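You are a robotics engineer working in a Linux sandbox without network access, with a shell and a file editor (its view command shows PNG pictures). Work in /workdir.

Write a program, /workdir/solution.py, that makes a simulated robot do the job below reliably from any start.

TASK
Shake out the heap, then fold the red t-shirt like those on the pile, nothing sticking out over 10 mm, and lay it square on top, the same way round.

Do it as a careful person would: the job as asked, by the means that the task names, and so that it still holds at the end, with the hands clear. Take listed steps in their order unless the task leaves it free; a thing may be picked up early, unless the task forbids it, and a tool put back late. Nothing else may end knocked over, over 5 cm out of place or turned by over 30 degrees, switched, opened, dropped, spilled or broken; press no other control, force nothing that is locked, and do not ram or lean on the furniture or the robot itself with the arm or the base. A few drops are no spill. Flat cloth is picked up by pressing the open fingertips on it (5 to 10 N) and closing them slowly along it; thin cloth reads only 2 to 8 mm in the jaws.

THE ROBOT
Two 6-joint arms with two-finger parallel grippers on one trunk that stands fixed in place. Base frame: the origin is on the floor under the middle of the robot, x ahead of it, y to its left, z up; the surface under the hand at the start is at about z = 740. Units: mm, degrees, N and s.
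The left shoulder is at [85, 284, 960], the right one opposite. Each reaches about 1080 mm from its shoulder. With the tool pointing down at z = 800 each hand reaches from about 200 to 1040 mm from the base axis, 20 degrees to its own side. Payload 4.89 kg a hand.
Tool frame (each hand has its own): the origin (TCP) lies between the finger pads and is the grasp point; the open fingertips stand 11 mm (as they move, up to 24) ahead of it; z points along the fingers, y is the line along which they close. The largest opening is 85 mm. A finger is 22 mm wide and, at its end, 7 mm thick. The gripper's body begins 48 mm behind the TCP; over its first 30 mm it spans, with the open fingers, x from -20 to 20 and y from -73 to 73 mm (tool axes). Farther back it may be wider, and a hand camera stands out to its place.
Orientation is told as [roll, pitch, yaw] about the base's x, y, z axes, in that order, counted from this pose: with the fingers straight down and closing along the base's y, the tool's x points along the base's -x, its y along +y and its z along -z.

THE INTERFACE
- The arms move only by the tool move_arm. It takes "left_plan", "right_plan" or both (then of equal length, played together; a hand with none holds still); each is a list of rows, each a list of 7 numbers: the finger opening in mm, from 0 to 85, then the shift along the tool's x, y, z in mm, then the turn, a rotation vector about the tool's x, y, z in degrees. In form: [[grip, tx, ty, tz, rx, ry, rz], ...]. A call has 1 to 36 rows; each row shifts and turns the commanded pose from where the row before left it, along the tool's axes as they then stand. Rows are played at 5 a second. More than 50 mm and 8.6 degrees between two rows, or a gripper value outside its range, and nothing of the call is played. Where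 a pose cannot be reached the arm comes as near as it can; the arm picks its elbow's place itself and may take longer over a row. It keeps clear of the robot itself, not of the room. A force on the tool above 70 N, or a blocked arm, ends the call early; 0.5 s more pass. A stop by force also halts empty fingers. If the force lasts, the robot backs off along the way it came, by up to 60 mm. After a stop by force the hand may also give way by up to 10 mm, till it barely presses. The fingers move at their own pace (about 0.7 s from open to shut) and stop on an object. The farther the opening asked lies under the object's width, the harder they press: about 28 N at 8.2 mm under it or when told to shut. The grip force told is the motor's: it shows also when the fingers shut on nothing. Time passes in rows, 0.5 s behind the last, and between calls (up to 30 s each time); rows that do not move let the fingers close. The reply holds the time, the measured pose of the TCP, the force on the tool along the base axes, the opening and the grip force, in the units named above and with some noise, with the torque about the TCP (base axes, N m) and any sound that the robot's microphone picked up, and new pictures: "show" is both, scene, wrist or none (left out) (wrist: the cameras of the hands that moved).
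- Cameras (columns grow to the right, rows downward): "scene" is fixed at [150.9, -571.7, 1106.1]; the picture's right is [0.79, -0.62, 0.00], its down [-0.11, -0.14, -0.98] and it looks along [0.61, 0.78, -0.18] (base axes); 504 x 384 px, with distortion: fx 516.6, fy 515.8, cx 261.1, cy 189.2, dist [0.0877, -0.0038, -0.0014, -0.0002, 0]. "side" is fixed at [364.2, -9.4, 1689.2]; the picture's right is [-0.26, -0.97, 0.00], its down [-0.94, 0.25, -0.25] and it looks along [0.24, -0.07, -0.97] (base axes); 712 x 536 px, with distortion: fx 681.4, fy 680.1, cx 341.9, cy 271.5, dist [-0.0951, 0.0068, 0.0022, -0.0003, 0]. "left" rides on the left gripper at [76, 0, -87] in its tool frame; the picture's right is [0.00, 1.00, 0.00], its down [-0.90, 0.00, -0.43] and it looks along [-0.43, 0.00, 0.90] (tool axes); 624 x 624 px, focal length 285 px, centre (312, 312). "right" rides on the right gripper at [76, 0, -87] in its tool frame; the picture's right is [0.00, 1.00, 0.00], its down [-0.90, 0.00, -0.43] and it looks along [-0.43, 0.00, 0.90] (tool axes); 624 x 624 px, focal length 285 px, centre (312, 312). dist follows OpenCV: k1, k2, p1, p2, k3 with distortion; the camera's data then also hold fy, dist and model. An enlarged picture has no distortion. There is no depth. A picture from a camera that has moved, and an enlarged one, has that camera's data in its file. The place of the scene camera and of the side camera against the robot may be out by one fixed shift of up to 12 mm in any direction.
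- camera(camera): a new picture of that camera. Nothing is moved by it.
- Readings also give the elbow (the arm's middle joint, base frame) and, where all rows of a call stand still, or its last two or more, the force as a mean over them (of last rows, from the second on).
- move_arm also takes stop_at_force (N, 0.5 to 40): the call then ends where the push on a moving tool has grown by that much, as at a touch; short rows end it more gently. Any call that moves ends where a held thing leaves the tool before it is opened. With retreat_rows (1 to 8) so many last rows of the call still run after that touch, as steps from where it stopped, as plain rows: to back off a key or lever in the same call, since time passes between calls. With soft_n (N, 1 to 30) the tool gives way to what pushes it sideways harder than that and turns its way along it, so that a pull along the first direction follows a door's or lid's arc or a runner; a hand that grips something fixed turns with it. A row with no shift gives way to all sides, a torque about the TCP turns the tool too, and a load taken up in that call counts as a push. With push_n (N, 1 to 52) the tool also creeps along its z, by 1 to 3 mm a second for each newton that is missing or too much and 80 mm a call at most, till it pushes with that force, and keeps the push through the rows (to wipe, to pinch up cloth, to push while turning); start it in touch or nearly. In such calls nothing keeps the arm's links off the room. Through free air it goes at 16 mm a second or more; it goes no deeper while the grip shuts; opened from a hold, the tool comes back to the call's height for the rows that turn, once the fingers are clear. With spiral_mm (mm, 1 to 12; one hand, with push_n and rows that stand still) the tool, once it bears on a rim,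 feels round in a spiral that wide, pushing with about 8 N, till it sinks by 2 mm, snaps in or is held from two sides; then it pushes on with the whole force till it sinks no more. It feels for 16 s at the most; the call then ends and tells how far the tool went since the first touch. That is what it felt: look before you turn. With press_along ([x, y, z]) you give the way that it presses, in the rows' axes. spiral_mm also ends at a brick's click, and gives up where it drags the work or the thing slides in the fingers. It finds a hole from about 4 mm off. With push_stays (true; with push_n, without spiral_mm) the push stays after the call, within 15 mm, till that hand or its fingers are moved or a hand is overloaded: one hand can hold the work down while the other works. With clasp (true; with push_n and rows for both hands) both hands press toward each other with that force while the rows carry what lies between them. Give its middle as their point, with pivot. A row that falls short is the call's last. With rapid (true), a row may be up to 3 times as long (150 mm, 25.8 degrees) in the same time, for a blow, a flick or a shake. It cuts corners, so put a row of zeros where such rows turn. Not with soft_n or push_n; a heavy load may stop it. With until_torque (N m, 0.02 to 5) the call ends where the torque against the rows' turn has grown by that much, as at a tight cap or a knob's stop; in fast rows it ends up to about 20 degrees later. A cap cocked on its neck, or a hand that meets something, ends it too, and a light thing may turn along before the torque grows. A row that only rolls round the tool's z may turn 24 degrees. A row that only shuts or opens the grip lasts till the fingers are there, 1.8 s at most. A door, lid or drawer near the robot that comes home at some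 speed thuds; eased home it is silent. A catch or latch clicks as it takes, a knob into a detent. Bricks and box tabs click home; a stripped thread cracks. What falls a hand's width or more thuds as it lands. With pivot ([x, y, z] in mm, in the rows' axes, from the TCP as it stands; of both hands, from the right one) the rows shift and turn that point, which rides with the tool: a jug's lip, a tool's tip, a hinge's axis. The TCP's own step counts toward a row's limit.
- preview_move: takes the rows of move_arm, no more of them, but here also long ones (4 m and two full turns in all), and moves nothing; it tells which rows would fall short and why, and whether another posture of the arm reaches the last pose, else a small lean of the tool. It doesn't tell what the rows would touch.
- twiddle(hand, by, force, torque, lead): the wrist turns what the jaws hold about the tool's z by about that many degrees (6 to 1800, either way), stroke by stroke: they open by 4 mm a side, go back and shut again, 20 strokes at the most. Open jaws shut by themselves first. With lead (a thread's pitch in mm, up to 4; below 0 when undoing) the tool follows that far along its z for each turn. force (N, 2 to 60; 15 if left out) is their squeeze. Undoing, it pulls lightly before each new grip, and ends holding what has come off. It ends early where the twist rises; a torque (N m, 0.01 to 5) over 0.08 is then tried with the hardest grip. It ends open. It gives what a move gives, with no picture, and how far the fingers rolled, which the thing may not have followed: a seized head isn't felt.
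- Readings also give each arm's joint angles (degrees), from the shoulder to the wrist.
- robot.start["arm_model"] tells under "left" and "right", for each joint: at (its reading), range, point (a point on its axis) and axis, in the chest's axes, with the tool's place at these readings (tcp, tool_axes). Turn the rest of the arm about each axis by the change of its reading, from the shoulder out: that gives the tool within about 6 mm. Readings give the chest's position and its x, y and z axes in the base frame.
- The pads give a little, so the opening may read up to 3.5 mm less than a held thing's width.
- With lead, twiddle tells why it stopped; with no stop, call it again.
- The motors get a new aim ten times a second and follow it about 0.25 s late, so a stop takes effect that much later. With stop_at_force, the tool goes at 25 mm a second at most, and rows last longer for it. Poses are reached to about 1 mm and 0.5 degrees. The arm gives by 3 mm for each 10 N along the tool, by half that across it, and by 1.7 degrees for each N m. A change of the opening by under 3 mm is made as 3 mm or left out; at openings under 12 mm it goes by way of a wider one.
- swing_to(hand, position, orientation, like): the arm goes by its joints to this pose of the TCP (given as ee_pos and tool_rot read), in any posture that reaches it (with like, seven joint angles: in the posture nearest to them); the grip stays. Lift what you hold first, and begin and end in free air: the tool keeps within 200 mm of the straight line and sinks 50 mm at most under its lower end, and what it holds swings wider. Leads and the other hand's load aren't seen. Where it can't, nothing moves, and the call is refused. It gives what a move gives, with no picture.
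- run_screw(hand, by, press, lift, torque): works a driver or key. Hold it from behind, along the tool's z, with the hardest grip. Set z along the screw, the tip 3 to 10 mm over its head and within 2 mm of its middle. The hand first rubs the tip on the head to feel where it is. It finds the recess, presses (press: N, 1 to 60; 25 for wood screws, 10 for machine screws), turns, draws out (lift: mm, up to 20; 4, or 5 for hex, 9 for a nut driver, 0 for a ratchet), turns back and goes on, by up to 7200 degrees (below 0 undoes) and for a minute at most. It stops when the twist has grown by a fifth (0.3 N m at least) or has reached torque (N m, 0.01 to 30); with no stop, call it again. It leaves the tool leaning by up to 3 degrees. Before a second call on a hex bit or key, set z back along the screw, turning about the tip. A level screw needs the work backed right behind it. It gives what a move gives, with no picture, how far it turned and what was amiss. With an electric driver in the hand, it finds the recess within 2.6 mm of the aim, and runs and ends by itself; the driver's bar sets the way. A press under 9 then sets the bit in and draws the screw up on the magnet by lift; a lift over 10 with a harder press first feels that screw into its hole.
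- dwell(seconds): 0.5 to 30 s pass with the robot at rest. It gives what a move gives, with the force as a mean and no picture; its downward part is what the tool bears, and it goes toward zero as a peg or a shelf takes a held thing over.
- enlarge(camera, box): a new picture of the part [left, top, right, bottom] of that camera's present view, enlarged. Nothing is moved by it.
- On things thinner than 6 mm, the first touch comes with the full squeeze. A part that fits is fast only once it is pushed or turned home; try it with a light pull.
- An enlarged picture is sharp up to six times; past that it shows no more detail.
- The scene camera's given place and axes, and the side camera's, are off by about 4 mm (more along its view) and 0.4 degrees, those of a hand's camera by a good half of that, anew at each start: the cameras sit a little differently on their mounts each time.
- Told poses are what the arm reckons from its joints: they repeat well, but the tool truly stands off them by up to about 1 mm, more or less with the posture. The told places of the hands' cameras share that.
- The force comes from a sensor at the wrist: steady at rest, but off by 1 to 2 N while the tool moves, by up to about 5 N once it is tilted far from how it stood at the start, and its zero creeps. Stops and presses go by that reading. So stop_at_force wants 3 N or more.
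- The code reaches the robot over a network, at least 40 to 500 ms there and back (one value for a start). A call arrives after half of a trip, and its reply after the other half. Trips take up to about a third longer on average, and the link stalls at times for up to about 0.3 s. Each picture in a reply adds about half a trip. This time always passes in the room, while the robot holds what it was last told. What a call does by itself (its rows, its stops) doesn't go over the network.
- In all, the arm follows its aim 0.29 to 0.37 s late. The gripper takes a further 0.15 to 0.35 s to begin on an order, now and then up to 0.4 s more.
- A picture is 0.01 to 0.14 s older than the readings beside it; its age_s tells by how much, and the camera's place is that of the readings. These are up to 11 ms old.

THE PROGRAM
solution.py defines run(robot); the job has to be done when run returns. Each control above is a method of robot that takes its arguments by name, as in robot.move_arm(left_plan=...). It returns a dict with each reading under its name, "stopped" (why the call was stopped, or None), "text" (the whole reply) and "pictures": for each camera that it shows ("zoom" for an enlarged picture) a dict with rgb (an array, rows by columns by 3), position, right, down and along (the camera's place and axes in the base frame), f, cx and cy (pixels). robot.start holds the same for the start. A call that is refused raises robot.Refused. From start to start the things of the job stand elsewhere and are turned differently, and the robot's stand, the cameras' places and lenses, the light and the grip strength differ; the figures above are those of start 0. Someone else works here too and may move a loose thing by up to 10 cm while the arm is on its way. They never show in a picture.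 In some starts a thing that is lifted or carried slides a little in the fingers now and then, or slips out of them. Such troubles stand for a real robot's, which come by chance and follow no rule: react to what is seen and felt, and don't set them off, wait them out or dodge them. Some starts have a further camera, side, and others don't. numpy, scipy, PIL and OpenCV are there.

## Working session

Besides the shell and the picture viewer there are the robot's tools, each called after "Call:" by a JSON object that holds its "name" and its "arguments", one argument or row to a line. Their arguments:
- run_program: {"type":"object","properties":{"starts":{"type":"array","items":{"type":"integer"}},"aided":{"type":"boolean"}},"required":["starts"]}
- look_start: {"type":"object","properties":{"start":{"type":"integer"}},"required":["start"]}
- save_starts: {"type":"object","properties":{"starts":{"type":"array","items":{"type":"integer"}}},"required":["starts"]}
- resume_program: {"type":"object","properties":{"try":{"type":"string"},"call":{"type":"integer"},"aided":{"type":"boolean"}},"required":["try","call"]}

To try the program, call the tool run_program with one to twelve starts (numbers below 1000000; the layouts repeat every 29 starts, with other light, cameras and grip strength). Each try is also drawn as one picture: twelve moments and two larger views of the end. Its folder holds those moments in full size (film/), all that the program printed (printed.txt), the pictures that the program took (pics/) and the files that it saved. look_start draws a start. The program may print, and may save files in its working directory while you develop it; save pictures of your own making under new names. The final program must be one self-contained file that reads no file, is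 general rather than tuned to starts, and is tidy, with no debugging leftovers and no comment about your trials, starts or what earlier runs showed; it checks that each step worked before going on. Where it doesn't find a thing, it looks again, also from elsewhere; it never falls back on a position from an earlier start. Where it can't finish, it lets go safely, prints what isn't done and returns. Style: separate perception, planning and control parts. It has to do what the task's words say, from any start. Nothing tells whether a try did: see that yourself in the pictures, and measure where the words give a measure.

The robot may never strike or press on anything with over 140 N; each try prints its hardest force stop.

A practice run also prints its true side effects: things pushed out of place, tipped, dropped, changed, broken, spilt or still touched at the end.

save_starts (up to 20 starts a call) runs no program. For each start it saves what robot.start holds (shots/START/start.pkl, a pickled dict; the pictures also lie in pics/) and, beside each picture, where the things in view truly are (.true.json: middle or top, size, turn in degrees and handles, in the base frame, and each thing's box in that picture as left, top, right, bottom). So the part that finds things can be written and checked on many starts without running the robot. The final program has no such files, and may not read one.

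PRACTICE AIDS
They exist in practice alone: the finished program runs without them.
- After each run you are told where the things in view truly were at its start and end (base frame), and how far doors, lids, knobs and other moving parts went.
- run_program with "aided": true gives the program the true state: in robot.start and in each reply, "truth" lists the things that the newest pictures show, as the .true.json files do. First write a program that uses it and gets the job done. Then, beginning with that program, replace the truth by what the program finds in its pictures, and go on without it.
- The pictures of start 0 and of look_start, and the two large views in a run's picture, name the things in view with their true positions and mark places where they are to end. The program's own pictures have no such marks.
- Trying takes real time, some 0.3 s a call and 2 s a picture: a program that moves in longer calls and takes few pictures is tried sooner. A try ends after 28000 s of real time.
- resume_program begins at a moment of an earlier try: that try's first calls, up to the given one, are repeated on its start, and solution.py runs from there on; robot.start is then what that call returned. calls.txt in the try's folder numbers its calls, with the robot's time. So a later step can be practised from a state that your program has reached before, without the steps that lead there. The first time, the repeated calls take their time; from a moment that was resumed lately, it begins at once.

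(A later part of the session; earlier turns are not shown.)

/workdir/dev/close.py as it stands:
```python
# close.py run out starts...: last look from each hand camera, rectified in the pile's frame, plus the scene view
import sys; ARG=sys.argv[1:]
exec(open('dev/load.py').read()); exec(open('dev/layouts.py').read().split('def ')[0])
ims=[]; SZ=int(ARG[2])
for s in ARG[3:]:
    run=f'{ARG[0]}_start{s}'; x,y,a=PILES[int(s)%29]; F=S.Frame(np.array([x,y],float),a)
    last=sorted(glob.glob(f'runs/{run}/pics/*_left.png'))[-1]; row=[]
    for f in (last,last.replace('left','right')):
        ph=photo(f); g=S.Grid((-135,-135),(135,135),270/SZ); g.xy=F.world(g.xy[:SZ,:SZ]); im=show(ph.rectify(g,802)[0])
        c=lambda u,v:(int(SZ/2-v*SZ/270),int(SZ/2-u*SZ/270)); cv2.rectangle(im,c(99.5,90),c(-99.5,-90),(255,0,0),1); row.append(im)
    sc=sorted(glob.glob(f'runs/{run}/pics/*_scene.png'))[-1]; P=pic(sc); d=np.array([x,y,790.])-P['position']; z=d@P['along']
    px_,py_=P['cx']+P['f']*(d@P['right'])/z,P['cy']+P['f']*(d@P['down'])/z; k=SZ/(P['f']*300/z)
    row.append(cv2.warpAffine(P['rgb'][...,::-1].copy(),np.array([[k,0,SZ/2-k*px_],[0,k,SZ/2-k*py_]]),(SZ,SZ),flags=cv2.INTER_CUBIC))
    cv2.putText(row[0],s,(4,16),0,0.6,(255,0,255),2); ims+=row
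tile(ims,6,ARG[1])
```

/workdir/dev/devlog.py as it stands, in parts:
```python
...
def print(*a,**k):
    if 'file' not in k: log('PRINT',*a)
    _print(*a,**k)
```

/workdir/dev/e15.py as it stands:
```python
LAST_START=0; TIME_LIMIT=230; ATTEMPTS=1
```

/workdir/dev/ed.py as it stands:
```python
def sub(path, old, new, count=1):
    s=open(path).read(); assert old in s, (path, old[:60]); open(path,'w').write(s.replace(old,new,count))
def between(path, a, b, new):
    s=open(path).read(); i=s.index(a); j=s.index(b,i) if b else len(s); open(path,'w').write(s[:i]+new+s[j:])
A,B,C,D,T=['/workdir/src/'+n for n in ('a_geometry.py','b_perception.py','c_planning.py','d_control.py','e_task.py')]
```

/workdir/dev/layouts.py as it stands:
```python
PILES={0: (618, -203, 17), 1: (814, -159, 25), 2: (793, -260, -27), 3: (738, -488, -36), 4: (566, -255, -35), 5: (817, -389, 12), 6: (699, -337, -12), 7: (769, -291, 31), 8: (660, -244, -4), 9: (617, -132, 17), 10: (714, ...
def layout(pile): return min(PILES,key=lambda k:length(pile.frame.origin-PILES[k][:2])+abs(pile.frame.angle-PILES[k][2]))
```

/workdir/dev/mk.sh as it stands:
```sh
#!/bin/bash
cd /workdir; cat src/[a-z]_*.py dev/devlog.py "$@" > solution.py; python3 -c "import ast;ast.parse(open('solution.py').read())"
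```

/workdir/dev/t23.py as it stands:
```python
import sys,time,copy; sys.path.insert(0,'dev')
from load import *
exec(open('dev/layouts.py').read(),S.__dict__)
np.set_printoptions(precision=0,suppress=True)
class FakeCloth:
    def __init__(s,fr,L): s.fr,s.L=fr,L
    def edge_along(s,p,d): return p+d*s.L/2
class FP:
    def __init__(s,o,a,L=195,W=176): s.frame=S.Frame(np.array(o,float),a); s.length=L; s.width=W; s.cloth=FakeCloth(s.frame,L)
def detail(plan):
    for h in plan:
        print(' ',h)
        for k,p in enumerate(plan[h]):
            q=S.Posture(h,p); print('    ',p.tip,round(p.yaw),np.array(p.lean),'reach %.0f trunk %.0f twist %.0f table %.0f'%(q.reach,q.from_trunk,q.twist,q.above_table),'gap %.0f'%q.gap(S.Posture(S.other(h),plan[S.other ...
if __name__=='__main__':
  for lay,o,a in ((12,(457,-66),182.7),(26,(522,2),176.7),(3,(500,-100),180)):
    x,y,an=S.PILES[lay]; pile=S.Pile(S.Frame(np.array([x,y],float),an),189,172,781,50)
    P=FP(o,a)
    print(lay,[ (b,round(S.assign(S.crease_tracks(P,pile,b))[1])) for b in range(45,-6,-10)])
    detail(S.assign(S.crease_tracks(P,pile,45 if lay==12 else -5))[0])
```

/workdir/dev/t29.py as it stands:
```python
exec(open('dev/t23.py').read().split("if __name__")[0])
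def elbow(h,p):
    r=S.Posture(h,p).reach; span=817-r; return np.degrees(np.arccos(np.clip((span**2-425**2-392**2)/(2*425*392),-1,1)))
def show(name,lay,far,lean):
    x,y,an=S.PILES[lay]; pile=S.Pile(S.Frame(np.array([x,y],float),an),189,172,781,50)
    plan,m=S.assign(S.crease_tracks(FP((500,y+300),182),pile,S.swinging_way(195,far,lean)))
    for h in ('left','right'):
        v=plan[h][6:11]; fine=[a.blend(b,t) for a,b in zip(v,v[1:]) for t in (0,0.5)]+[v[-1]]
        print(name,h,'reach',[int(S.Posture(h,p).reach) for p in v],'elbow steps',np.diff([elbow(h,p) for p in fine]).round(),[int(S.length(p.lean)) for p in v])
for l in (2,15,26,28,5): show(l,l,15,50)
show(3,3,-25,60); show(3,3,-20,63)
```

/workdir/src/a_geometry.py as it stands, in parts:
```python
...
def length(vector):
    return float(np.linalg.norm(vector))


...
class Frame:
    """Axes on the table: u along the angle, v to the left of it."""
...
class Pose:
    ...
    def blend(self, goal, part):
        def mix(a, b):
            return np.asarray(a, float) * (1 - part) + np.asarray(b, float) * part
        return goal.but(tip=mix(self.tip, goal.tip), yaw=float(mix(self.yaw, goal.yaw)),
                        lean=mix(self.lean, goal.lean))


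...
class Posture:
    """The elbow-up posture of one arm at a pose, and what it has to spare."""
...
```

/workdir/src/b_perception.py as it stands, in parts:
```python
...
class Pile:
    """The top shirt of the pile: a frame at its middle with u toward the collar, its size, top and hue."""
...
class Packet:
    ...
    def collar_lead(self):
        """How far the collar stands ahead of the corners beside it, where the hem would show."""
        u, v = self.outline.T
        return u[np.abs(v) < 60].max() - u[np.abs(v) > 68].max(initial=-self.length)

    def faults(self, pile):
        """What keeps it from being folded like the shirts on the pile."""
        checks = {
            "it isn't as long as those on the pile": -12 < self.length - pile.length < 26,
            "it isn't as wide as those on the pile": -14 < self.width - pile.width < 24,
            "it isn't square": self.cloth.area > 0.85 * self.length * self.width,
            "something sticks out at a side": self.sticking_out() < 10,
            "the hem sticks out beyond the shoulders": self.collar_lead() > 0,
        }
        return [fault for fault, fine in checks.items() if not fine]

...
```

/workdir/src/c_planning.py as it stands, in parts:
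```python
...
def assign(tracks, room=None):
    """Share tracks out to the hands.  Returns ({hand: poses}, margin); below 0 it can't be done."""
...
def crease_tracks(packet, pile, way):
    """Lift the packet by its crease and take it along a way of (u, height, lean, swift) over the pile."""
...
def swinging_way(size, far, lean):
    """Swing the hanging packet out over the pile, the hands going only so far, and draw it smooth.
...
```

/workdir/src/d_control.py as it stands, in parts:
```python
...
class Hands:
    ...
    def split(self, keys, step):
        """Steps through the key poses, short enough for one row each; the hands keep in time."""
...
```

```bash
cd /workdir; python3 dev/t29.py
```

```text
2 left reach [184, 157, 88, 97, 108] elbow steps [ -2.  -4.  -7. -11.   2.   1.   2.   1.] [10, 30, 50, 50, 50]
2 right reach [358, 375, 338, 352, 361] elbow steps [ 2.  1. -2. -4.  1.  1.  1.  1.] [10, 30, 50, 50, 50]
15 left reach [173, 142, 71, 80, 91] elbow steps [ -3.  -5.  -8. -12.   2.   1.   2.   1.] [10, 30, 50, 50, 50]
15 right reach [345, 369, 341, 355, 363] elbow steps [ 2.  2. -2. -3.  1.  1.  1.  1.] [10, 30, 50, 50, 50]
26 left reach [149, 118, 47, 56, 66] elbow steps [ -3.  -5.  -9. -14.   2.   1.   2.   2.] [10, 30, 50, 50, 50]
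26 right reach [353, 370, 334, 347, 357] elbow steps [ 2.  1. -2. -4.  1.  1.  1.  1.] [10, 30, 50, 50, 50]
28 left reach [70, 76, 34, 43, 50] elbow steps [  2.   0.  -6. -11.   3.   2.   2.   1.] [10, 30, 50, 50, 50]
28 right reach [432, 426, 376, 391, 404] elbow steps [-0. -1. -3. -5.  2.  1.  1.  1.] [10, 30, 50, 50, 50]
5 left reach [13, 12, 12, 12, 12] elbow steps [ 1. -1.  4. -4.  1. -1.  1. -0.] [16, 33, 50, 49, 48]
5 right reach [354, 335, 288, 302, 314] elbow steps [-1. -2. -3. -5.  2.  1.  1.  1.] [10, 30, 50, 50, 50]
3 left reach [145, 101, 12, 14, 21] elbow steps [ -4.  -7. -13. -25.   2.   0.   3.   2.] [20, 40, 60, 60, 60]
3 right reach [499, 518, 465, 472, 473] elbow steps [ 2.  1. -3. -5.  1.  0.  0. -0.] [20, 40, 60, 60, 60]
3 left reach [155, 106, 10, 4, 16] elbow steps [ -5.  -8.  -8. -32.  -2.  -4.   9.   1.] [23, 43, 80, 80, 63]
3 right reach [511, 525, 464, 468, 467] elbow steps [ 2.  0. -3. -6.  1. -0.  0. -0.] [23, 43, 63, 63, 63]
```

```bash
cd /workdir; cat > dev/t36.py <<'E'
exec(open('dev/t29.py').read().split("for l in")[0])
def show2(lay,far,lean):
    x,y,an=S.PILES[lay]; pile=S.Pile(S.Frame(np.array([x,y],float),an),189,172,781,50)
    plan,m=S.assign(S.crease_tracks(FP((620,-160) if lay==3 else (500,y+300),182),pile,S.swinging_way(195,far,lean)))
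    v=plan['left'][6:11]; fine=[a.blend(b,t) for a,b in zip(v,v[1:]) for t in (0,0.5)]+[v[-1]]
    print(lay,far,lean,'margin %.0f'%m,'reach',[int(S.Posture('left',p).reach) for p in plan['left'][3:]],'elbow',np.diff([elbow('left',p) for p in fine]).round(),[int(S.length(p.lean)) for p in plan['left'][3:]],[int(S.Posture('left',p).above_table) for p in plan['left'][-5:]])
for far,lean in ((-25,60),(-25,70),(-25,80),(-10,70),(-10,80),(0,80),(-40,70),(-40,60)): show2(3,far,lean)
for far,lean in ((15,50),(15,60),(15,70),(0,60)): show2(5,far,lean)
E
python3 dev/t36.py
```

```text
3 -25 60 margin 48 reach [154, 145, 145, 145, 101, 12, 14, 21, 12, 12, 15] elbow [ -4.  -7. -13. -25.   2.   0.   3.   2.] [0, 20, 20, 20, 40, 60, 60, 60, 40, 33, 30] [159, 94, 156, 130, 104]
3 -25 70 margin 48 reach [154, 192, 192, 192, 129, 17, 15, 17, 12, 12, 15] elbow [ -6.  -9. -14. -27.   0.  -1.   1.   0.] [0, 30, 30, 30, 50, 70, 70, 70, 40, 33, 30] [108, 43, 156, 130, 104]
3 -25 80 margin -23 reach [154, 229, 229, 229, 146, 12, 12, 12, 12, 12, 15] elbow [ -7. -11. -17. -33.   1.  -1.   1.  -1.] [0, 40, 40, 40, 60, 80, 75, 75, 40, 33, 30] [82, 16, 156, 130, 104]
3 -10 70 margin -58 reach [154, 178, 178, 178, 114, 1, -4, -5, 12, 12, 12] elbow [ -6. -10. -13. -42.  -6.   0.   0.   0.] [0, 30, 30, 30, 50, 80, 80, 80, 42, 35, 31] [60, -4, 153, 128, 104]
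3 -10 80 margin -58 reach [154, 215, 215, 215, 131, 1, -4, -5, 12, 12, 12] elbow [ -8. -12. -17. -43.  -6.   0.   0.   0.] [0, 40, 40, 40, 60, 80, 80, 80, 42, 35, 31] [60, -4, 153, 128, 104]
3 0 80 margin -154 reach [154, 206, 206, 206, 122, -8, -14, -15, 12, 12, 12] elbow [ -8. -12. -18. -46.   0.   0.   0.   0.] [0, 40, 40, 40, 60, 80, 80, 80, 43, 35, 32] [60, -4, 152, 127, 103]
3 -40 70 margin 48 reach [154, 205, 205, 205, 143, 31, 29, 32, 12, 12, 19] elbow [ -6.  -9. -14. -23.   0.  -1.   1.   0.] [0, 30, 30, 30, 50, 70, 70, 70, 39, 31, 30] [108, 43, 158, 131, 104]
3 -40 60 margin 48 reach [154, 158, 158, 158, 115, 25, 29, 35, 12, 12, 19] elbow [ -4.  -7. -12. -21.   1.   0.   2.   1.] [0, 20, 20, 20, 40, 60, 60, 60, 39, 31, 30] [159, 94, 158, 131, 104]
5 15 50 margin 48 reach [274, 13, 13, 13, 12, 12, 12, 12, 12, 12, 12] elbow [ 1. -1.  4. -4.  1. -1.  1. -0.] [0, 16, 16, 16, 33, 50, 49, 48, 37, 33, 32] [184, 123, 161, 131, 103]
5 15 60 margin 48 reach [274, 12, 12, 12, 12, 12, 12, 12, 12, 12, 12] elbow [ 2. -2.  4. -4.  1. -1.  1. -0.] [0, 21, 21, 21, 40, 53, 54, 54, 37, 33, 32] [178, 115, 161, 131, 103]
5 15 70 margin 48 reach [274, 20, 20, 20, 12, 12, 12, 12, 12, 12, 12] elbow [-0. -5.  4. -4.  1. -1.  1. -0.] [0, 30, 30, 30, 50, 58, 59, 59, 37, 33, 32] [170, 104, 161, 131, 103]
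5 0 60 margin 48 reach [274, 12, 12, 12, 13, 12, 12, 12, 12, 12, 12] elbow [ 2. -1.  4. -4.  1. -1.  1. -0.] [0, 21, 21, 21, 40, 54, 54, 54, 37, 33, 32] [181, 117, 161, 131, 103]
```

```bash
cd /workdir; python3 - <<'E'
exec(open('/workdir/dev/ed.py').read())
sub(B,"self.collar_lead() > 0,","self.collar_lead() > -4,")
E
bash dev/mk.sh && python3 dev/fake.py plain miss slip askew stuck 2>&1 | tail -20; bash dev/mk.sh dev/e15.py
```

```text
The shirt lies folded on the pile.
plain t 178.19999999999993 state 7 cpu 16
The shirt lies folded on the pile.
miss t 250.99999999999991 state 7 cpu 23
Starting over: the held thing left the tool.
The shirt lies folded on the pile.
slip t 329.4 state 14 cpu 26
Starting over: something sticks out at a side and it lies off the pile's edges.
The shirt lies folded on the pile.
askew t 341.99999999999994 state 14 cpu 31
Not done: the shirt isn't shaken out: it doesn't come to lie flat.
stuck t 1270.3999999999992 state 1 cpu 89
```

Call:
{"name": "run_program", "arguments": {
  "starts": [118,148,121,131,142,144,124,137,138,143,132,122],
  "aided": true
}}

```text
start 118: the program ran to its end; ended at 194 s after 67 calls; force stops 0; side effects: none; picture: runs/033_start118/film.png
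truly, at the start (base frame, mm): patched red t-shirt middle [677.0, -40.0, 763.0], its own corners (two of the hem, then the upper outer ends) [[595.0, -82.0, 742.0], [678.0, -121.0, 755.0], [753.0, -112.0, 751.0], [618.0, 49.0, 741.0]], the middle of its top edge [789.0, -46.0, 755.0], 24% lying open; short divider middle [545.0, 283.0, 757.0], turned -180.0 degrees; long divider middle [545.0, 318.0, 757.0], turned -180.0 degrees; short divider middle [545.0, 353.0, 757.0], turned -180.0 degrees; divider holder middle [545.0, 353.0, 746.0], turned -90.0 degrees; long divider middle [545.0, 388.0, 757.0], turned -180.0 degrees; short divider middle [545.0, 423.0, 757.0], turned -180.0 degrees; folded yellow t-shirt middle [793.0, -260.0, 770.0], turned -117.0 degrees; folded blue t-shirt middle [795.0, -258.0, 750.0], turned -120.0 degrees; green button tube middle [398.0, 388.0, 762.0], turned -90.0 degrees; pink chalk shaker middle [332.0, 350.0, 760.0], turned -90.0 degrees; number four slice middle [605.0, -599.0, 749.0], turned -180.0 degrees; blue darning wool middle [332.0, 425.0, 761.0], turned -90.0 degrees; number two slice middle [725.0, -601.0, 749.0], turned -180.0 degrees; leaflet middle [798.0, 575.0, 873.0], turned -90.0 degrees
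truly, at the end (base frame, mm): patched red t-shirt middle [787.0, -259.0, 795.0], its own corners (two of the hem, then the upper outer ends) [[873.0, -269.0, 792.0], [818.0, -356.0, 791.0], [793.0, -349.0, 795.0], [845.0, -247.0, 791.0]], the middle of its top edge [885.0, -302.0, 779.0], 28% lying open; green button tube middle [398.0, 388.0, 762.0], turned -90.0 degrees; short divider middle [545.0, 423.0, 757.0], turned -180.0 degrees; long divider middle [545.0, 388.0, 757.0], turned -180.0 degrees; short divider middle [545.0, 353.0, 757.0], turned -180.0 degrees; long divider middle [545.0, 318.0, 757.0], turned -180.0 degrees; divider holder middle [545.0, 353.0, 746.0], turned -90.0 degrees; short divider middle [545.0, 283.0, 757.0], turned -180.0 degrees; blue darning wool middle [332.0, 425.0, 761.0], turned -90.0 degrees; pink chalk shaker middle [332.0, 350.0, 760.0], turned -90.0 degrees
The shirt lies folded on the pile.

start 148: the program ran to its end; ended at 237 s after 69 calls; force stops 0; side effects: none; picture: runs/033_start148/film.png
truly, at the start (base frame, mm): patched red t-shirt middle [847.0, -238.0, 763.0], its own corners (two of the hem, then the upper outer ends) [[759.0, -261.0, 742.0], [831.0, -317.0, 755.0], [906.0, -324.0, 751.0], [809.0, -138.0, 741.0]], the middle of its top edge [955.0, -268.0, 755.0], 24% lying open; pink chalk shaker middle [532.0, 150.0, 760.0], turned -90.0 degrees; green button tube middle [598.0, 188.0, 762.0], turned -90.0 degrees; blue darning wool middle [532.0, 225.0, 761.0], turned -90.0 degrees; long divider middle [745.0, 118.0, 757.0], turned -180.0 degrees; short divider middle [745.0, 153.0, 757.0], turned -180.0 degrees; short divider middle [745.0, 83.0, 757.0], turned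 -180.0 degrees; long divider middle [745.0, 188.0, 757.0], turned -180.0 degrees; divider holder middle [745.0, 153.0, 746.0], turned -90.0 degrees; short divider middle [745.0, 223.0, 757.0], turned -180.0 degrees; folded yellow t-shirt middle [738.0, -488.0, 770.0], turned -126.0 degrees; folded blue t-shirt middle [739.0, -484.0, 750.0], turned -128.0 degrees
truly, at the end (base frame, mm): patched red t-shirt middle [635.0, -157.0, 748.0], its own corners (two of the hem, then the upper outer ends) [[814.0, -305.0, 745.0], [821.0, -17.0, 748.0], [556.0, 33.0, 758.0], [550.0, -349.0, 756.0]], the middle of its top edge [507.0, -154.0, 742.0], 82% lying open; blue darning wool middle [532.0, 225.0, 761.0], turned -90.0 degrees
Not done: the shirt isn't shaken out: it doesn't come to lie flat.

start 121: the program ran to its end; ended at 193 s after 67 calls; force stops 0; side effects: none; picture: runs/033_start121/film.png
truly, at the start (base frame, mm): patched red t-shirt middle [682.0, -199.0, 763.0], its own corners (two of the hem, then the upper outer ends) [[593.0, -220.0, 742.0], [664.0, -278.0, 755.0], [739.0, -287.0, 751.0], [646.0, -98.0, 741.0]], the middle of its top edge [790.0, -232.0, 755.0], 24% lying open; short divider middle [595.0, 133.0, 757.0], turned -180.0 degrees; long divider middle [595.0, 168.0, 757.0], turned -180.0 degrees; short divider middle [595.0, 203.0, 757.0], turned -180.0 degrees; divider holder middle [595.0, 203.0, 746.0], turned -90.0 degrees; long divider middle [595.0, 238.0, 757.0], turned -180.0 degrees; green button tube middle [448.0, 238.0, 762.0], turned -90.0 degrees; folded yellow t-shirt middle [817.0, -389.0, 770.0], turned -78.0 degrees; pink chalk shaker middle [382.0, 200.0, 760.0], turned -90.0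 degrees; short divider middle [595.0, 273.0, 757.0], turned -180.0 degrees; folded blue t-shirt middle [821.0, -379.0, 750.0], turned -81.0 degrees; blue darning wool middle [382.0, 275.0, 761.0], turned -90.0 degrees
truly, at the end (base frame, mm): patched red t-shirt middle [799.0, -390.0, 795.0], its own corners (two of the hem, then the upper outer ends) [[865.0, -352.0, 789.0], [894.0, -422.0, 788.0], [863.0, -417.0, 799.0], [808.0, -334.0, 790.0]], the middle of its top edge [899.0, -362.0, 782.0], 28% lying open; green button tube middle [448.0, 238.0, 762.0], turned -90.0 degrees; short divider middle [595.0, 273.0, 757.0], turned -180.0 degrees; long divider middle [595.0, 238.0, 757.0], turned -180.0 degrees; pink chalk shaker middle [382.0, 200.0, 760.0], turned -90.0 degrees
The shirt lies folded on the pile.

start 131: the program ran to its end; ended at 200 s after 67 calls; force stops 0; side effects: none; picture: runs/033_start131/film.png
truly, at the start (base frame, mm): patched red t-shirt middle [700.0, -64.0, 763.0], its own corners (two of the hem, then the upper outer ends) [[609.0, -61.0, 742.0], [662.0, -136.0, 755.0], [732.0, -163.0, 751.0], [691.0, 43.0, 741.0]], the middle of its top edge [796.0, -124.0, 755.0], 24% lying open; folded yellow t-shirt middle [789.0, -280.0, 770.0], turned -124.0 degrees; folded blue t-shirt middle [790.0, -276.0, 750.0], turned -126.0 degrees; short divider middle [545.0, 283.0, 757.0], turned -180.0 degrees; long divider middle [545.0, 318.0, 757.0], turned -180.0 degrees; short divider middle [545.0, 353.0, 757.0], turned -180.0 degrees; divider holder middle [545.0, 353.0, 746.0], turned -90.0 degrees; long divider middle [545.0, 388.0, 757.0], turned -180.0 degrees; green button tube middle [398.0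, 388.0, 762.0], turned -90.0 degrees; short divider middle [545.0, 423.0, 757.0], turned -180.0 degrees; number two slice middle [725.0, -601.0, 749.0], turned -180.0 degrees; number four slice middle [605.0, -599.0, 749.0], turned -180.0 degrees; pink chalk shaker middle [332.0, 350.0, 760.0], turned -90.0 degrees; hem plate middle [828.0, -610.0, 744.0], turned 90.0 degrees; blue darning wool middle [332.0, 425.0, 761.0], turned -90.0 degrees
truly, at the end (base frame, mm): patched red t-shirt middle [787.0, -278.0, 795.0], its own corners (two of the hem, then the upper outer ends) [[868.0, -301.0, 789.0], [804.0, -388.0, 794.0], [817.0, -336.0, 793.0], [820.0, -247.0, 796.0]], the middle of its top edge [882.0, -318.0, 781.0], 29% lying open; long divider middle [545.0, 388.0, 757.0], turned -180.0 degrees; short divider middle [545.0, 423.0, 757.0], turned -180.0 degrees; short divider middle [545.0, 353.0, 757.0], turned -180.0 degrees; long divider middle [545.0, 318.0, 757.0], turned -180.0 degrees; divider holder middle [545.0, 353.0, 746.0], turned -90.0 degrees; short divider middle [545.0, 283.0, 757.0], turned -180.0 degrees; pink chalk shaker middle [332.0, 350.0, 760.0], turned -90.0 degrees
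The shirt lies folded on the pile.

start 142: the program ran to its end; ended at 302 s after 103 calls; force stops 0; side effects: none; picture: runs/033_start142/film.png
truly, at the start (base frame, mm): patched red t-shirt middle [791.0, -71.0, 763.0], its own corners (two of the hem, then the upper outer ends) [[702.0, -87.0, 742.0], [769.0, -149.0, 755.0], [843.0, -162.0, 751.0], [761.0, 32.0, 741.0]], the middle of its top edge [897.0, -109.0, 755.0], 24% lying open; short divider middle [645.0, 283.0, 757.0], turned -180.0 degrees; long divider middle [645.0, 318.0, 757.0], turned -180.0 degrees; short divider middle [645.0, 353.0, 757.0], turned -180.0 degrees; green button tube middle [498.0, 387.0, 762.0], turned -90.0 degrees; divider holder middle [645.0, 353.0, 746.0], turned -90.0 degrees; pink chalk shaker middle [432.0, 350.0, 760.0], turned -90.0 degrees; long divider middle [645.0, 388.0, 757.0], turned -180.0 degrees; short divider middle [645.0, 423.0, 757.0], turned -180.0 degrees; blue darning wool middle [432.0, 425.0, 761.0], turned -90.0 degrees; folded yellow t-shirt middle [805.0, -303.0, 770.0], turned -121.0 degrees; folded blue t-shirt middle [807.0, -298.0, 750.0], turned -124.0 degrees
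truly, at the end (base frame, mm): patched red t-shirt middle [796.0, -300.0, 794.0], its own corners (two of the hem, then the upper outer ends) [[876.0, -330.0, 789.0], [835.0, -399.0, 787.0], [780.0, -325.0, 795.0], [864.0, -293.0, 791.0]], the middle of its top edge [884.0, -354.0, 782.0], 28% lying open; green button tube middle [498.0, 387.0, 762.0], turned -90.0 degrees; pink chalk shaker middle [432.0, 350.0, 760.0], turned -90.0 degrees; long divider middle [645.0, 388.0, 757.0], turned 180.0 degrees; short divider middle [645.0, 423.0, 757.0], turned 180.0 degrees; short divider middle [645.0, 353.0, 757.0], turned 180.0 degrees; long divider middle [645.0, 318.0, 757.0], turned 180.0 degrees; divider holder middle [645.0, 353.0, 746.0], turned -90.0 degrees; short divider middle [645.0, 283.0, 757.0], turned 180.0 degrees
The shirt lies folded on the pile.

start 144: the program ran to its end; ended at 256 s after 78 calls; force stops 0; side effects: none; picture: runs/033_start144/film.png
truly, at the start (base frame, mm): patched red t-shirt middle [761.0, -69.0, 763.0], its own corners (two of the hem, then the upper outer ends) [[671.0, -54.0, 742.0], [715.0, -134.0, 755.0], [780.0, -171.0, 751.0], [767.0, 39.0, 741.0]], the middle of its top edge [848.0, -140.0, 755.0], 24% lying open; folded yellow t-shirt middle [757.0, -364.0, 770.0], turned -91.0 degrees; short divider middle [645.0, 183.0, 757.0], turned -180.0 degrees; long divider middle [645.0, 218.0, 757.0], turned -180.0 degrees; green button tube middle [498.0, 287.0, 762.0], turned -90.0 degrees; folded blue t-shirt middle [762.0, -359.0, 750.0], turned -93.0 degrees; pink chalk shaker middle [432.0, 250.0, 760.0], turned -90.0 degrees; short divider middle [645.0, 253.0, 757.0], turned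 -180.0 degrees; divider holder middle [645.0, 253.0, 746.0], turned -90.0 degrees; long divider middle [645.0, 288.0, 757.0], turned -180.0 degrees; blue darning wool middle [432.0, 325.0, 761.0], turned -90.0 degrees; short divider middle [645.0, 323.0, 757.0], turned -180.0 degrees
truly, at the end (base frame, mm): patched red t-shirt middle [530.0, -72.0, 746.0], its own corners (two of the hem, then the upper outer ends) [[696.0, 64.0, 742.0], [679.0, -225.0, 744.0], [477.0, -287.0, 750.0], [472.0, 130.0, 750.0]], the middle of its top edge [573.0, -70.0, 749.0], 68% lying open; blue darning wool middle [432.0, 325.0, 761.0], turned -90.0 degrees; green button tube middle [498.0, 287.0, 762.0], turned -90.0 degrees; pink chalk shaker middle [432.0, 250.0, 760.0], turned -90.0 degrees; short divider middle [645.0, 323.0, 757.0], turned -180.0 degrees; long divider middle [645.0, 288.0, 757.0], turned -180.0 degrees; short divider middle [645.0, 253.0, 757.0], turned -180.0 degrees
Not done: the shirt isn't shaken out: it doesn't come to lie flat.

start 124: the program ran to its end; ended at 196 s after 65 calls; force stops 0; side effects: none; picture: runs/033_start124/film.png
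truly, at the start (base frame, mm): patched red t-shirt middle [634.0, 61.0, 763.0], its own corners (two of the hem, then the upper outer ends) [[546.0, 38.0, 742.0], [619.0, -18.0, 755.0], [693.0, -24.0, 751.0], [595.0, 161.0, 741.0]], the middle of its top edge [743.0, 32.0, 755.0], 24% lying open; short divider middle [495.0, 333.0, 757.0], turned -180.0 degrees; long divider middle [495.0, 368.0, 757.0], turned -180.0 degrees; short divider middle [495.0, 403.0, 757.0], turned -180.0 degrees; divider holder middle [495.0, 403.0, 746.0], turned -90.0 degrees; long divider middle [495.0, 438.0, 757.0], turned -180.0 degrees; folded yellow t-shirt middle [660.0, -244.0, 770.0], turned -94.0 degrees; short divider middle [495.0, 473.0, 757.0], turned -180.0 degrees; folded blue t-shirt middle [666.0, -240.0, 750.0], turned -96.0 degrees; green button tube middle [348.0, 437.0, 762.0], turned -90.0 degrees; pink chalk shaker middle [282.0, 400.0, 760.0], turned -90.0 degrees; leaflet middle [749.0, 625.0, 873.0], turned -90.0 degrees; blue darning wool middle [282.0, 475.0, 761.0], turned -90.0 degrees
truly, at the end (base frame, mm): patched red t-shirt middle [650.0, -247.0, 796.0], its own corners (two of the hem, then the upper outer ends) [[739.0, -217.0, 787.0], [722.0, -302.0, 787.0], [669.0, -294.0, 799.0], [675.0, -226.0, 798.0]], the middle of its top edge [742.0, -245.0, 782.0], 27% lying open; short divider middle [495.0, 403.0, 757.0], turned -180.0 degrees; long divider middle [495.0, 368.0, 757.0], turned -180.0 degrees; long divider middle [495.0, 438.0, 757.0], turned -180.0 degrees; short divider middle [495.0, 333.0, 757.0], turned -180.0 degrees; short divider middle [495.0, 473.0, 757.0], turned -180.0 degrees; divider holder middle [495.0, 403.0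, 746.0], turned -90.0 degrees; green button tube middle [348.0, 437.0, 762.0], turned -90.0 degrees; number four slice middle [555.0, -550.0, 749.0], turned -180.0 degrees; pink chalk shaker middle [282.0, 400.0, 760.0], turned -90.0 degrees; blue darning wool middle [282.0, 475.0, 761.0], turned -90.0 degrees; folded yellow t-shirt middle [660.0, -244.0, 770.0], turned -94.0 degrees
Not done: it isn't square.

start 137: the program ran to its end; ended at 186 s after 65 calls; force stops 0; side effects: none; picture: runs/033_start137/film.png
truly, at the start (base frame, mm): patched red t-shirt middle [659.0, 38.0, 763.0], its own corners (two of the hem, then the upper outer ends) [[573.0, 8.0, 742.0], [649.0, -42.0, 755.0], [724.0, -43.0, 751.0], [612.0, 135.0, 741.0]], the middle of its top edge [769.0, 17.0, 755.0], 24% lying open; folded yellow t-shirt middle [597.0, -225.0, 770.0], turned -102.0 degrees; folded blue t-shirt middle [601.0, -222.0, 750.0], turned -104.0 degrees; short divider middle [545.0, 383.0, 757.0], turned -180.0 degrees; long divider middle [545.0, 418.0, 757.0], turned -180.0 degrees; short divider middle [545.0, 453.0, 757.0], turned -180.0 degrees; divider holder middle [545.0, 453.0, 746.0], turned -90.0 degrees; long divider middle [545.0, 488.0, 757.0], turned -180.0 degrees; short divider middle [545.0, 523.0, 757.0], turned -180.0 degrees; green button tube middle [398.0, 487.0, 762.0], turned -90.0 degrees
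truly, at the end (base frame, mm): patched red t-shirt middle [591.0, -227.0, 794.0], its own corners (two of the hem, then the upper outer ends) [[679.0, -221.0, 790.0], [669.0, -274.0, 790.0], [588.0, -291.0, 790.0], [630.0, -176.0, 790.0]], the middle of its top edge [684.0, -253.0, 782.0], 27% lying open; short divider middle [545.0, 383.0, 757.0], turned -180.0 degrees; long divider middle [545.0, 418.0, 757.0], turned -180.0 degrees; short divider middle [545.0, 453.0, 757.0], turned -180.0 degrees; green button tube middle [398.0, 487.0, 762.0], turned -90.0 degrees; long divider middle [545.0, 488.0, 757.0], turned -180.0 degrees; divider holder middle [545.0, 453.0, 746.0], turned -90.0 degrees; short divider middle [545.0, 523.0, 757.0], turned -180.0 degrees; pink chalk shaker middle [332.0, 450.0, 760.0], turned -90.0 degrees; number four slice middle [605.0, -500.0, 749.0], turned -180.0 degrees; folded yellow t-shirt middle [597.0, -225.0, 770.0], turned -102.0 degrees; blue darning wool middle [332.0, 525.0, 761.0], turned -90.0 degrees
The shirt lies folded on the pile.

start 138: the program ran to its end; ended at 200 s after 65 calls; force stops 0; side effects: none; picture: runs/033_start138/film.png
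truly, at the start (base frame, mm): patched red t-shirt middle [667.0, 97.0, 763.0], its own corners (two of the hem, then the upper outer ends) [[581.0, 69.0, 742.0], [657.0, 17.0, 755.0], [732.0, 15.0, 751.0], [623.0, 195.0, 741.0]], the middle of its top edge [778.0, 74.0, 755.0], 24% lying open; folded yellow t-shirt middle [542.0, -187.0, 770.0], turned -72.0 degrees; short divider middle [495.0, 433.0, 757.0], turned -180.0 degrees; long divider middle [495.0, 468.0, 757.0], turned -180.0 degrees; folded blue t-shirt middle [545.0, -176.0, 750.0], turned -75.0 degrees; short divider middle [495.0, 503.0, 757.0], turned -180.0 degrees; divider holder middle [495.0, 503.0, 746.0], turned -90.0 degrees; long divider middle [495.0, 538.0, 757.0], turned -180.0 degrees; short divider middle [495.0, 573.0, 757.0], turned -180.0 degrees; green button tube middle [348.0, 537.0, 762.0], turned -90.0 degrees; pink chalk shaker middle [282.0, 500.0, 760.0], turned -90.0 degrees; blue darning wool middle [282.0, 575.0, 761.0], turned -90.0 degrees; number four slice middle [555.0, -450.0, 749.0], turned -180.0 degrees
truly, at the end (base frame, mm): patched red t-shirt middle [538.0, -184.0, 795.0], its own corners (two of the hem, then the upper outer ends) [[602.0, -107.0, 785.0], [602.0, -198.0, 794.0], [581.0, -219.0, 792.0], [556.0, -134.0, 792.0]], the middle of its top edge [635.0, -160.0, 782.0], 28% lying open; short divider middle [495.0, 433.0, 757.0], turned -180.0 degrees; long divider middle [495.0, 468.0, 757.0], turned -180.0 degrees; short divider middle [495.0, 503.0, 757.0], turned -180.0 degrees; number four slice middle [555.0, -450.0, 749.0], turned -180.0 degrees; long divider middle [495.0, 538.0, 757.0], turned -180.0 degrees; divider holder middle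 [495.0, 503.0, 746.0], turned -90.0 degrees; short divider middle [495.0, 573.0, 757.0], turned -180.0 degrees; number three slice middle [555.0, -536.0, 749.0], turned -180.0 degrees; folded yellow t-shirt middle [542.0, -187.0, 770.0], turned -72.0 degrees; pink chalk shaker middle [282.0, 500.0, 760.0], turned -90.0 degrees; number two slice middle [675.0, -451.0, 749.0], turned -180.0 degrees
The shirt lies folded on the pile.

start 143: the program ran to its end; ended at 197 s after 65 calls; force stops 0; side effects: none; picture: runs/033_start143/film.png
truly, at the start (base frame, mm): patched red t-shirt middle [707.0, -58.0, 763.0], its own corners (two of the hem, then the upper outer ends) [[616.0, -58.0, 742.0], [672.0, -131.0, 755.0], [743.0, -156.0, 751.0], [695.0, 49.0, 741.0]], the middle of its top edge [805.0, -114.0, 755.0], 24% lying open; short divider middle [595.0, 283.0, 757.0], turned -180.0 degrees; long divider middle [595.0, 318.0, 757.0], turned -180.0 degrees; short divider middle [595.0, 353.0, 757.0], turned -180.0 degrees; divider holder middle [595.0, 353.0, 746.0], turned -90.0 degrees; long divider middle [595.0, 388.0, 757.0], turned -180.0 degrees; green button tube middle [448.0, 387.0, 762.0], turned -90.0 degrees; pink chalk shaker middle [382.0, 350.0, 760.0], turned -90.0 degrees; folded yellow t-shirt middle [727.0, -259.0, 770.0], turned -95.0 degrees; short divider middle [595.0, 423.0, 757.0], turned -180.0 degrees; folded blue t-shirt middle [732.0, -255.0, 750.0], turned -97.0 degrees; blue darning wool middle [382.0, 425.0, 761.0], turned -90.0 degrees
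truly, at the end (base frame, mm): patched red t-shirt middle [721.0, -264.0, 794.0], its own corners (two of the hem, then the upper outer ends) [[802.0, -250.0, 797.0], [799.0, -332.0, 786.0], [729.0, -313.0, 789.0], [740.0, -222.0, 791.0]], the middle of its top edge [820.0, -267.0, 785.0], 29% lying open; green button tube middle [448.0, 387.0, 762.0], turned -90.0 degrees; blue darning wool middle [382.0, 425.0, 761.0], turned -90.0 degrees; pink chalk shaker middle [382.0, 350.0, 760.0], turned -90.0 degrees; short divider middle [595.0, 423.0, 757.0], turned -180.0 degrees; long divider middle [595.0, 388.0, 757.0], turned -180.0 degrees; short divider middle [595.0, 353.0, 757.0], turned -180.0 degrees; long divider middle [595.0, 318.0, 757.0], turned -180.0 degrees; divider holder middle [595.0, 353.0, 746.0], turned -90.0 degrees; short divider middle [595.0, 283.0, 757.0], turned -180.0 degrees
Not done: something sticks out at a side.

start 132: the program ran to its end; ended at 194 s after 65 calls; force stops 0; side effects: none; picture: runs/033_start132/film.png
truly, at the start (base frame, mm): patched red t-shirt middle [789.0, -52.0, 763.0], its own corners (two of the hem, then the upper outer ends) [[713.0, -103.0, 742.0], [800.0, -132.0, 755.0], [873.0, -114.0, 751.0], [719.0, 30.0, 741.0]], the middle of its top edge [901.0, -44.0, 755.0], 24% lying open; folded yellow t-shirt middle [709.0, -271.0, 770.0], turned -91.0 degrees; pink chalk shaker middle [482.0, 300.0, 760.0], turned -90.0 degrees; folded blue t-shirt middle [715.0, -266.0, 750.0], turned -93.0 degrees; green button tube middle [548.0, 338.0, 762.0], turned -90.0 degrees; blue darning wool middle [482.0, 375.0, 761.0], turned -90.0 degrees; short divider middle [695.0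, 233.0, 757.0], turned -180.0 degrees; long divider middle [695.0, 268.0, 757.0], turned -180.0 degrees; short divider middle [695.0, 303.0, 757.0], turned -180.0 degrees; divider holder middle [695.0, 303.0, 746.0], turned -90.0 degrees; long divider middle [695.0, 338.0, 757.0], turned -180.0 degrees; short divider middle [695.0, 373.0, 757.0], turned -180.0 degrees; number four slice middle [755.0, -649.0, 749.0], turned -180.0 degrees
truly, at the end (base frame, mm): patched red t-shirt middle [708.0, -277.0, 795.0], its own corners (two of the hem, then the upper outer ends) [[796.0, -234.0, 788.0], [777.0, -369.0, 787.0], [754.0, -322.0, 797.0], [730.0, -239.0, 802.0]], the middle of its top edge [805.0, -267.0, 782.0], 29% lying open; blue darning wool middle [482.0, 375.0, 761.0], turned -90.0 degrees; green button tube middle [548.0, 338.0, 762.0], turned -90.0 degrees; pink chalk shaker middle [482.0, 300.0, 760.0], turned -90.0 degrees; short divider middle [695.0, 373.0, 757.0], turned -180.0 degrees; long divider middle [695.0, 338.0, 757.0], turned -180.0 degrees
The shirt lies folded on the pile.

start 122: the program ran to its end; ended at 259 s after 87 calls; force stops 0; side effects: none; picture: runs/033_start122/film.png
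truly, at the start (base frame, mm): patched red t-shirt middle [777.0, -67.0, 763.0], its own corners (two of the hem, then the upper outer ends) [[686.0, -69.0, 742.0], [744.0, -140.0, 755.0], [815.0, -164.0, 751.0], [763.0, 39.0, 741.0]], the middle of its top edge [876.0, -121.0, 755.0], 24% lying open; folded yellow t-shirt middle [699.0, -337.0, 770.0], turned -102.0 degrees; folded blue t-shirt middle [703.0, -333.0, 750.0], turned -104.0 degrees; pink chalk shaker middle [432.0, 350.0, 760.0], turned -90.0 degrees; green button tube middle [498.0, 387.0, 762.0], turned -90.0 degrees; short divider middle [645.0, 283.0, 757.0], turned -180.0 degrees; long divider middle [645.0, 318.0, 757.0], turned -180.0 degrees; short divider middle [645.0, 353.0, 757.0], turned -180.0 degrees; blue darning wool middle [432.0, 425.0, 761.0], turned -90.0 degrees; divider holder middle [645.0, 353.0, 746.0], turned -90.0 degrees; long divider middle [645.0, 388.0, 757.0], turned -180.0 degrees; short divider middle [645.0, 423.0, 757.0], turned -180.0 degrees
truly, at the end (base frame, mm): patched red t-shirt middle [645.0, -12.0, 752.0], its own corners (two of the hem, then the upper outer ends) [[647.0, -24.0, 753.0], [791.0, 89.0, 760.0], [608.0, -20.0, 767.0], [524.0, -164.0, 744.0]], the middle of its top edge [516.0, -48.0, 763.0], 44% lying open; green button tube middle [498.0, 387.0, 762.0], turned -90.0 degrees; blue darning wool middle [432.0, 425.0, 761.0], turned -90.0 degrees; pink chalk shaker middle [432.0, 350.0, 760.0], turned -90.0 degrees; long divider middle [645.0, 388.0, 757.0], turned 180.0 degrees; short divider middle [645.0, 423.0, 757.0], turned 180.0 degrees; short divider middle [645.0, 353.0, 757.0], turned 180.0 degrees; long divider middle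 [645.0, 318.0, 757.0], turned 180.0 degrees; divider holder middle [645.0, 353.0, 746.0], turned -90.0 degrees; short divider middle [645.0, 283.0, 757.0], turned 180.0 degrees; folded yellow t-shirt middle [699.0, -337.0, 770.0], turned -102.0 degrees
Not done: the shirt isn't shaken out: it doesn't come to lie flat.
```

```bash
cd /workdir; cat dev/sum.sh; for s in 118 148 121 131 142 144 124 137 138 143 132 122; do echo "== $s L$((s%29))"; grep -h "^SPREAD\|MISHAP\|MISSED\|^PRINT\|^PACKET" runs/033_start$s/log.txt | sed 's/Frame(origin=array//; s/angle=//; s/SPREAD //; s/\["its front.*//' | cut -c1-170 | uniq | awk '{printf "%s; ",$0} END{print ""}' | sed "s/\['left', 'right'\]/lr/g; s/  */ /g"; done; python3 dev/close.py 033 dev/a.png 330 118 121 131 142 124 137 138 143 132
```

```text
#!/bin/bash
r=$1; shift; for s in "$@"; do echo == $s; grep -v "^  move\|^  TRUE" runs/${r}_start$s/log.txt | grep -v "^LOOK\|^PILE\|^MARGIN" | sed "s/Frame(origin=array//; s/it isn't//g; s/those on the pile//g; s/something sticks out at a side/out/g; s/the hem sticks out beyond the shoulders/hem/g" | awk '/^SPREAD/{printf "%s ",$2; next} /^WIDTH/{w[n++%2]=$0; next} /^PACKET/{if(n){print w[0]; print w[1]; n=0}} {print}' | cut -c1-190; done
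== 118 L2
single (['right'], ([784., -32.]), 15)); ends (lr, ([368., 16.]), 180)); hem (lr, ([720., 48.]), 20)); PACKET [472. -57.] ang 200.0 L 196 W 170 fill 0.91 out 3.2 lead 10.7 [] onpile [-491. -74.] [-252. 160.] turn -132.9 ; PACKET [ 795. -264.] ang -25.3 L 211 W 174 fill 0.87 out 6.6 lead 9.6 [] onpile [-100. -85.] [113. 89.] turn 1.8 []; PRINT The shirt lies folded on the pile.; 
== 148 L3
single (['right'], ([560., 32.]), 135)); ends (lr, ([ 528., -160.]), 180)); hem None; turn None; single (['right'], ([560., 32.]), 135)); ends (lr, ([ 528., -160.]), 180)); hem (lr, ([864., -96.]), 10)); hem None; turn None; sleeves None; sleeves (lr, ([ 544., -160.]), 180)); PRINT Not done: the shirt isn't shaken out: it doesn't come to lie flat.; 
== 121 L5
single (['right'], ([800., -32.]), 30)); ends (lr, ([ 400., -112.]), 180)); hem (lr, ([736., -80.]), 10)); PACKET [ 481. -142.] ang 191.8 L 197 W 171 fill 0.91 out 1.3 lead 10.9 [] onpile [-375. 222.] [-178. 393.] turn -179.4 ; PACKET [ 805. -387.] ang 14.9 L 204 W 172 fill 0.89 out 4.5 lead 9.9 [] onpile [-109. -81.] [97. 92.] turn 2.6 []; PRINT The shirt lies folded on the pile.; 
== 131 L15
single (['right'], ([784., -48.]), 15)); ends (lr, ([368., -16.]), 180)); hem (lr, ([720., 48.]), 20)); PACKET [476. -59.] ang 203.9 L 191 W 176 fill 0.93 out 1.2 lead 7.0 [] onpile [-491. -96.] [-263. 137.] turn -122.5 ; PACKET [ 795. -288.] ang -32.3 L 207 W 186 fill 0.86 out 5.4 lead 11.7 [] onpile [-94. -93.] [113. 94.] turn 1.3 []; PRINT The shirt lies folded on the pile.; 
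== 142 L26
single (['right'], ([800., 128.]), 45)); ends (lr, ([448., 16.]), 180)); sleeves None; sleeves (lr, ([448., 32.]), 180)); hem (lr, ([784., 0.]), 0)); hem None; turn (lr, ([ 544., -208.]), -105)); hem (lr, ([784., 0.]), 0)); PACKET [523. -36.] ang 184.7 L 193 W 171 fill 0.93 out 2.2 lead 5.3 [] onpile [-499. -26.] [-257. 204.] turn -144.0 ; PACKET [ 803. -310.] ang -32.8 L 207 W 181 fill 0.87 out 6.5 lead 12.9 [] onpile [-101. -97.] [105. 85.] turn -1.6 []; PRINT The shirt lies folded on the pile.; 
== 144 L28
single (['right'], ([800., 48.]), 45)); ends (lr, ([448., -64.]), 180)); single (['right'], ([800., 48.]), 45)); ends (lr, ([448., -64.]), 180)); single (['right'], ([800., 48.]), 45)); ends (lr, ([448., -64.]), 180)); PRINT Not done: the shirt isn't shaken out: it doesn't come to lie flat.; 
== 124 L8
single (['left'], ([784., 80.]), 15)); ends (lr, ([384., 80.]), 180)); hem (lr, ([720., 48.]), 0)); PACKET [451. 46.] ang 183.2 L 197 W 170 fill 0.90 out 3.1 lead 7.0 [] onpile [-323. 186.] [-117. 364.] turn -173.1 ; PACKET [ 652. -246.] ang -3.4 L 197 W 181 fill 0.85 out 8.4 lead 8.5 ["it isn't square"] onpile [-103. -92.] [94. 89.] turn 0.3 []; PRINT Not done: it isn't square.; 
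== 137 L21
single (['left'], ([784., 96.]), 15)); ends (lr, ([400., 112.]), 180)); hem (lr, ([720., 48.]), -10)); PACKET [465. 78.] ang 172.8 L 189 W 170 fill 0.93 out 2.3 lead 2.9 [] onpile [-288. 181.] [-90. 361.] turn -175.5 ; PACKET [ 598. -227.] ang -11.8 L 199 W 173 fill 0.91 out 2.7 lead 6.8 [] onpile [-97. -88.] [102. 86.] turn -0.0 []; PRINT The shirt lies folded on the pile.; 
== 138 L22
single (['left'], ([784., 144.]), 15)); ends (lr, ([416., 160.]), 180)); hem (lr, ([720., 96.]), -10)); PACKET [461. 119.] ang 175.1 L 194 W 175 fill 0.91 out 2.7 lead 9.5 [] onpile [-85. 209.] [139. 426.] turn 156.5 ; PACKET [ 542. -182.] ang 18.6 L 203 W 182 fill 0.87 out 7.6 lead 4.0 [] onpile [-97. -85.] [106. 97.] turn 0.2 []; PRINT The shirt lies folded on the pile.; 
== 143 L27
single (['right'], ([816., 128.]), 15)); ends (lr, ([400., 32.]), 180)); hem (lr, ([736., 48.]), 10)); PACKET [480. -6.] ang 189.4 L 194 W 181 fill 0.91 out 2.4 lead 9.9 [] onpile [-365. 130.] [-154. 339.] turn -166.1 ; PACKET [ 725. -268.] ang -7.1 L 198 W 193 fill 0.86 out 12.2 lead 8.6 ['something sticks out at a side'] onpile [ -99. -105.] [99. 87.] turn -2.4 []; PRINT Not done: something sticks out at a side.; 
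== 132 L16
single (['right'], ([880., 80.]), 15)); ends (lr, ([464., 16.]), 180)); hem (lr, ([800., 16.]), 0)); PACKET [542. 6.] ang 180.7 L 191 W 177 fill 0.92 out 2.3 lead 2.3 [] onpile [-261. 189.] [-70. 365.] turn -178.8 ; PACKET [ 710. -282.] ang -0.7 L 199 W 190 fill 0.85 out 9.3 lead 7.4 [] onpile [ -96. -104.] [103. 86.] turn -0.1 []; PRINT The shirt lies folded on the pile.; 
== 122 L6
single (['left'], ([784., 128.]), 45)); ends (lr, ([448., 16.]), 180)); sleeves None; sleeves (lr, ([448., 48.]), 180)); hem (lr, ([784., 0.]), 0)); hem None; turn (lr, ([ 672., -192.]), -75)); hem (lr, ([784., 0.]), 0)); single (['left'], ([784., 128.]), 45)); PRINT Not done: the shirt isn't shaken out: it doesn't come to lie flat.; 
```

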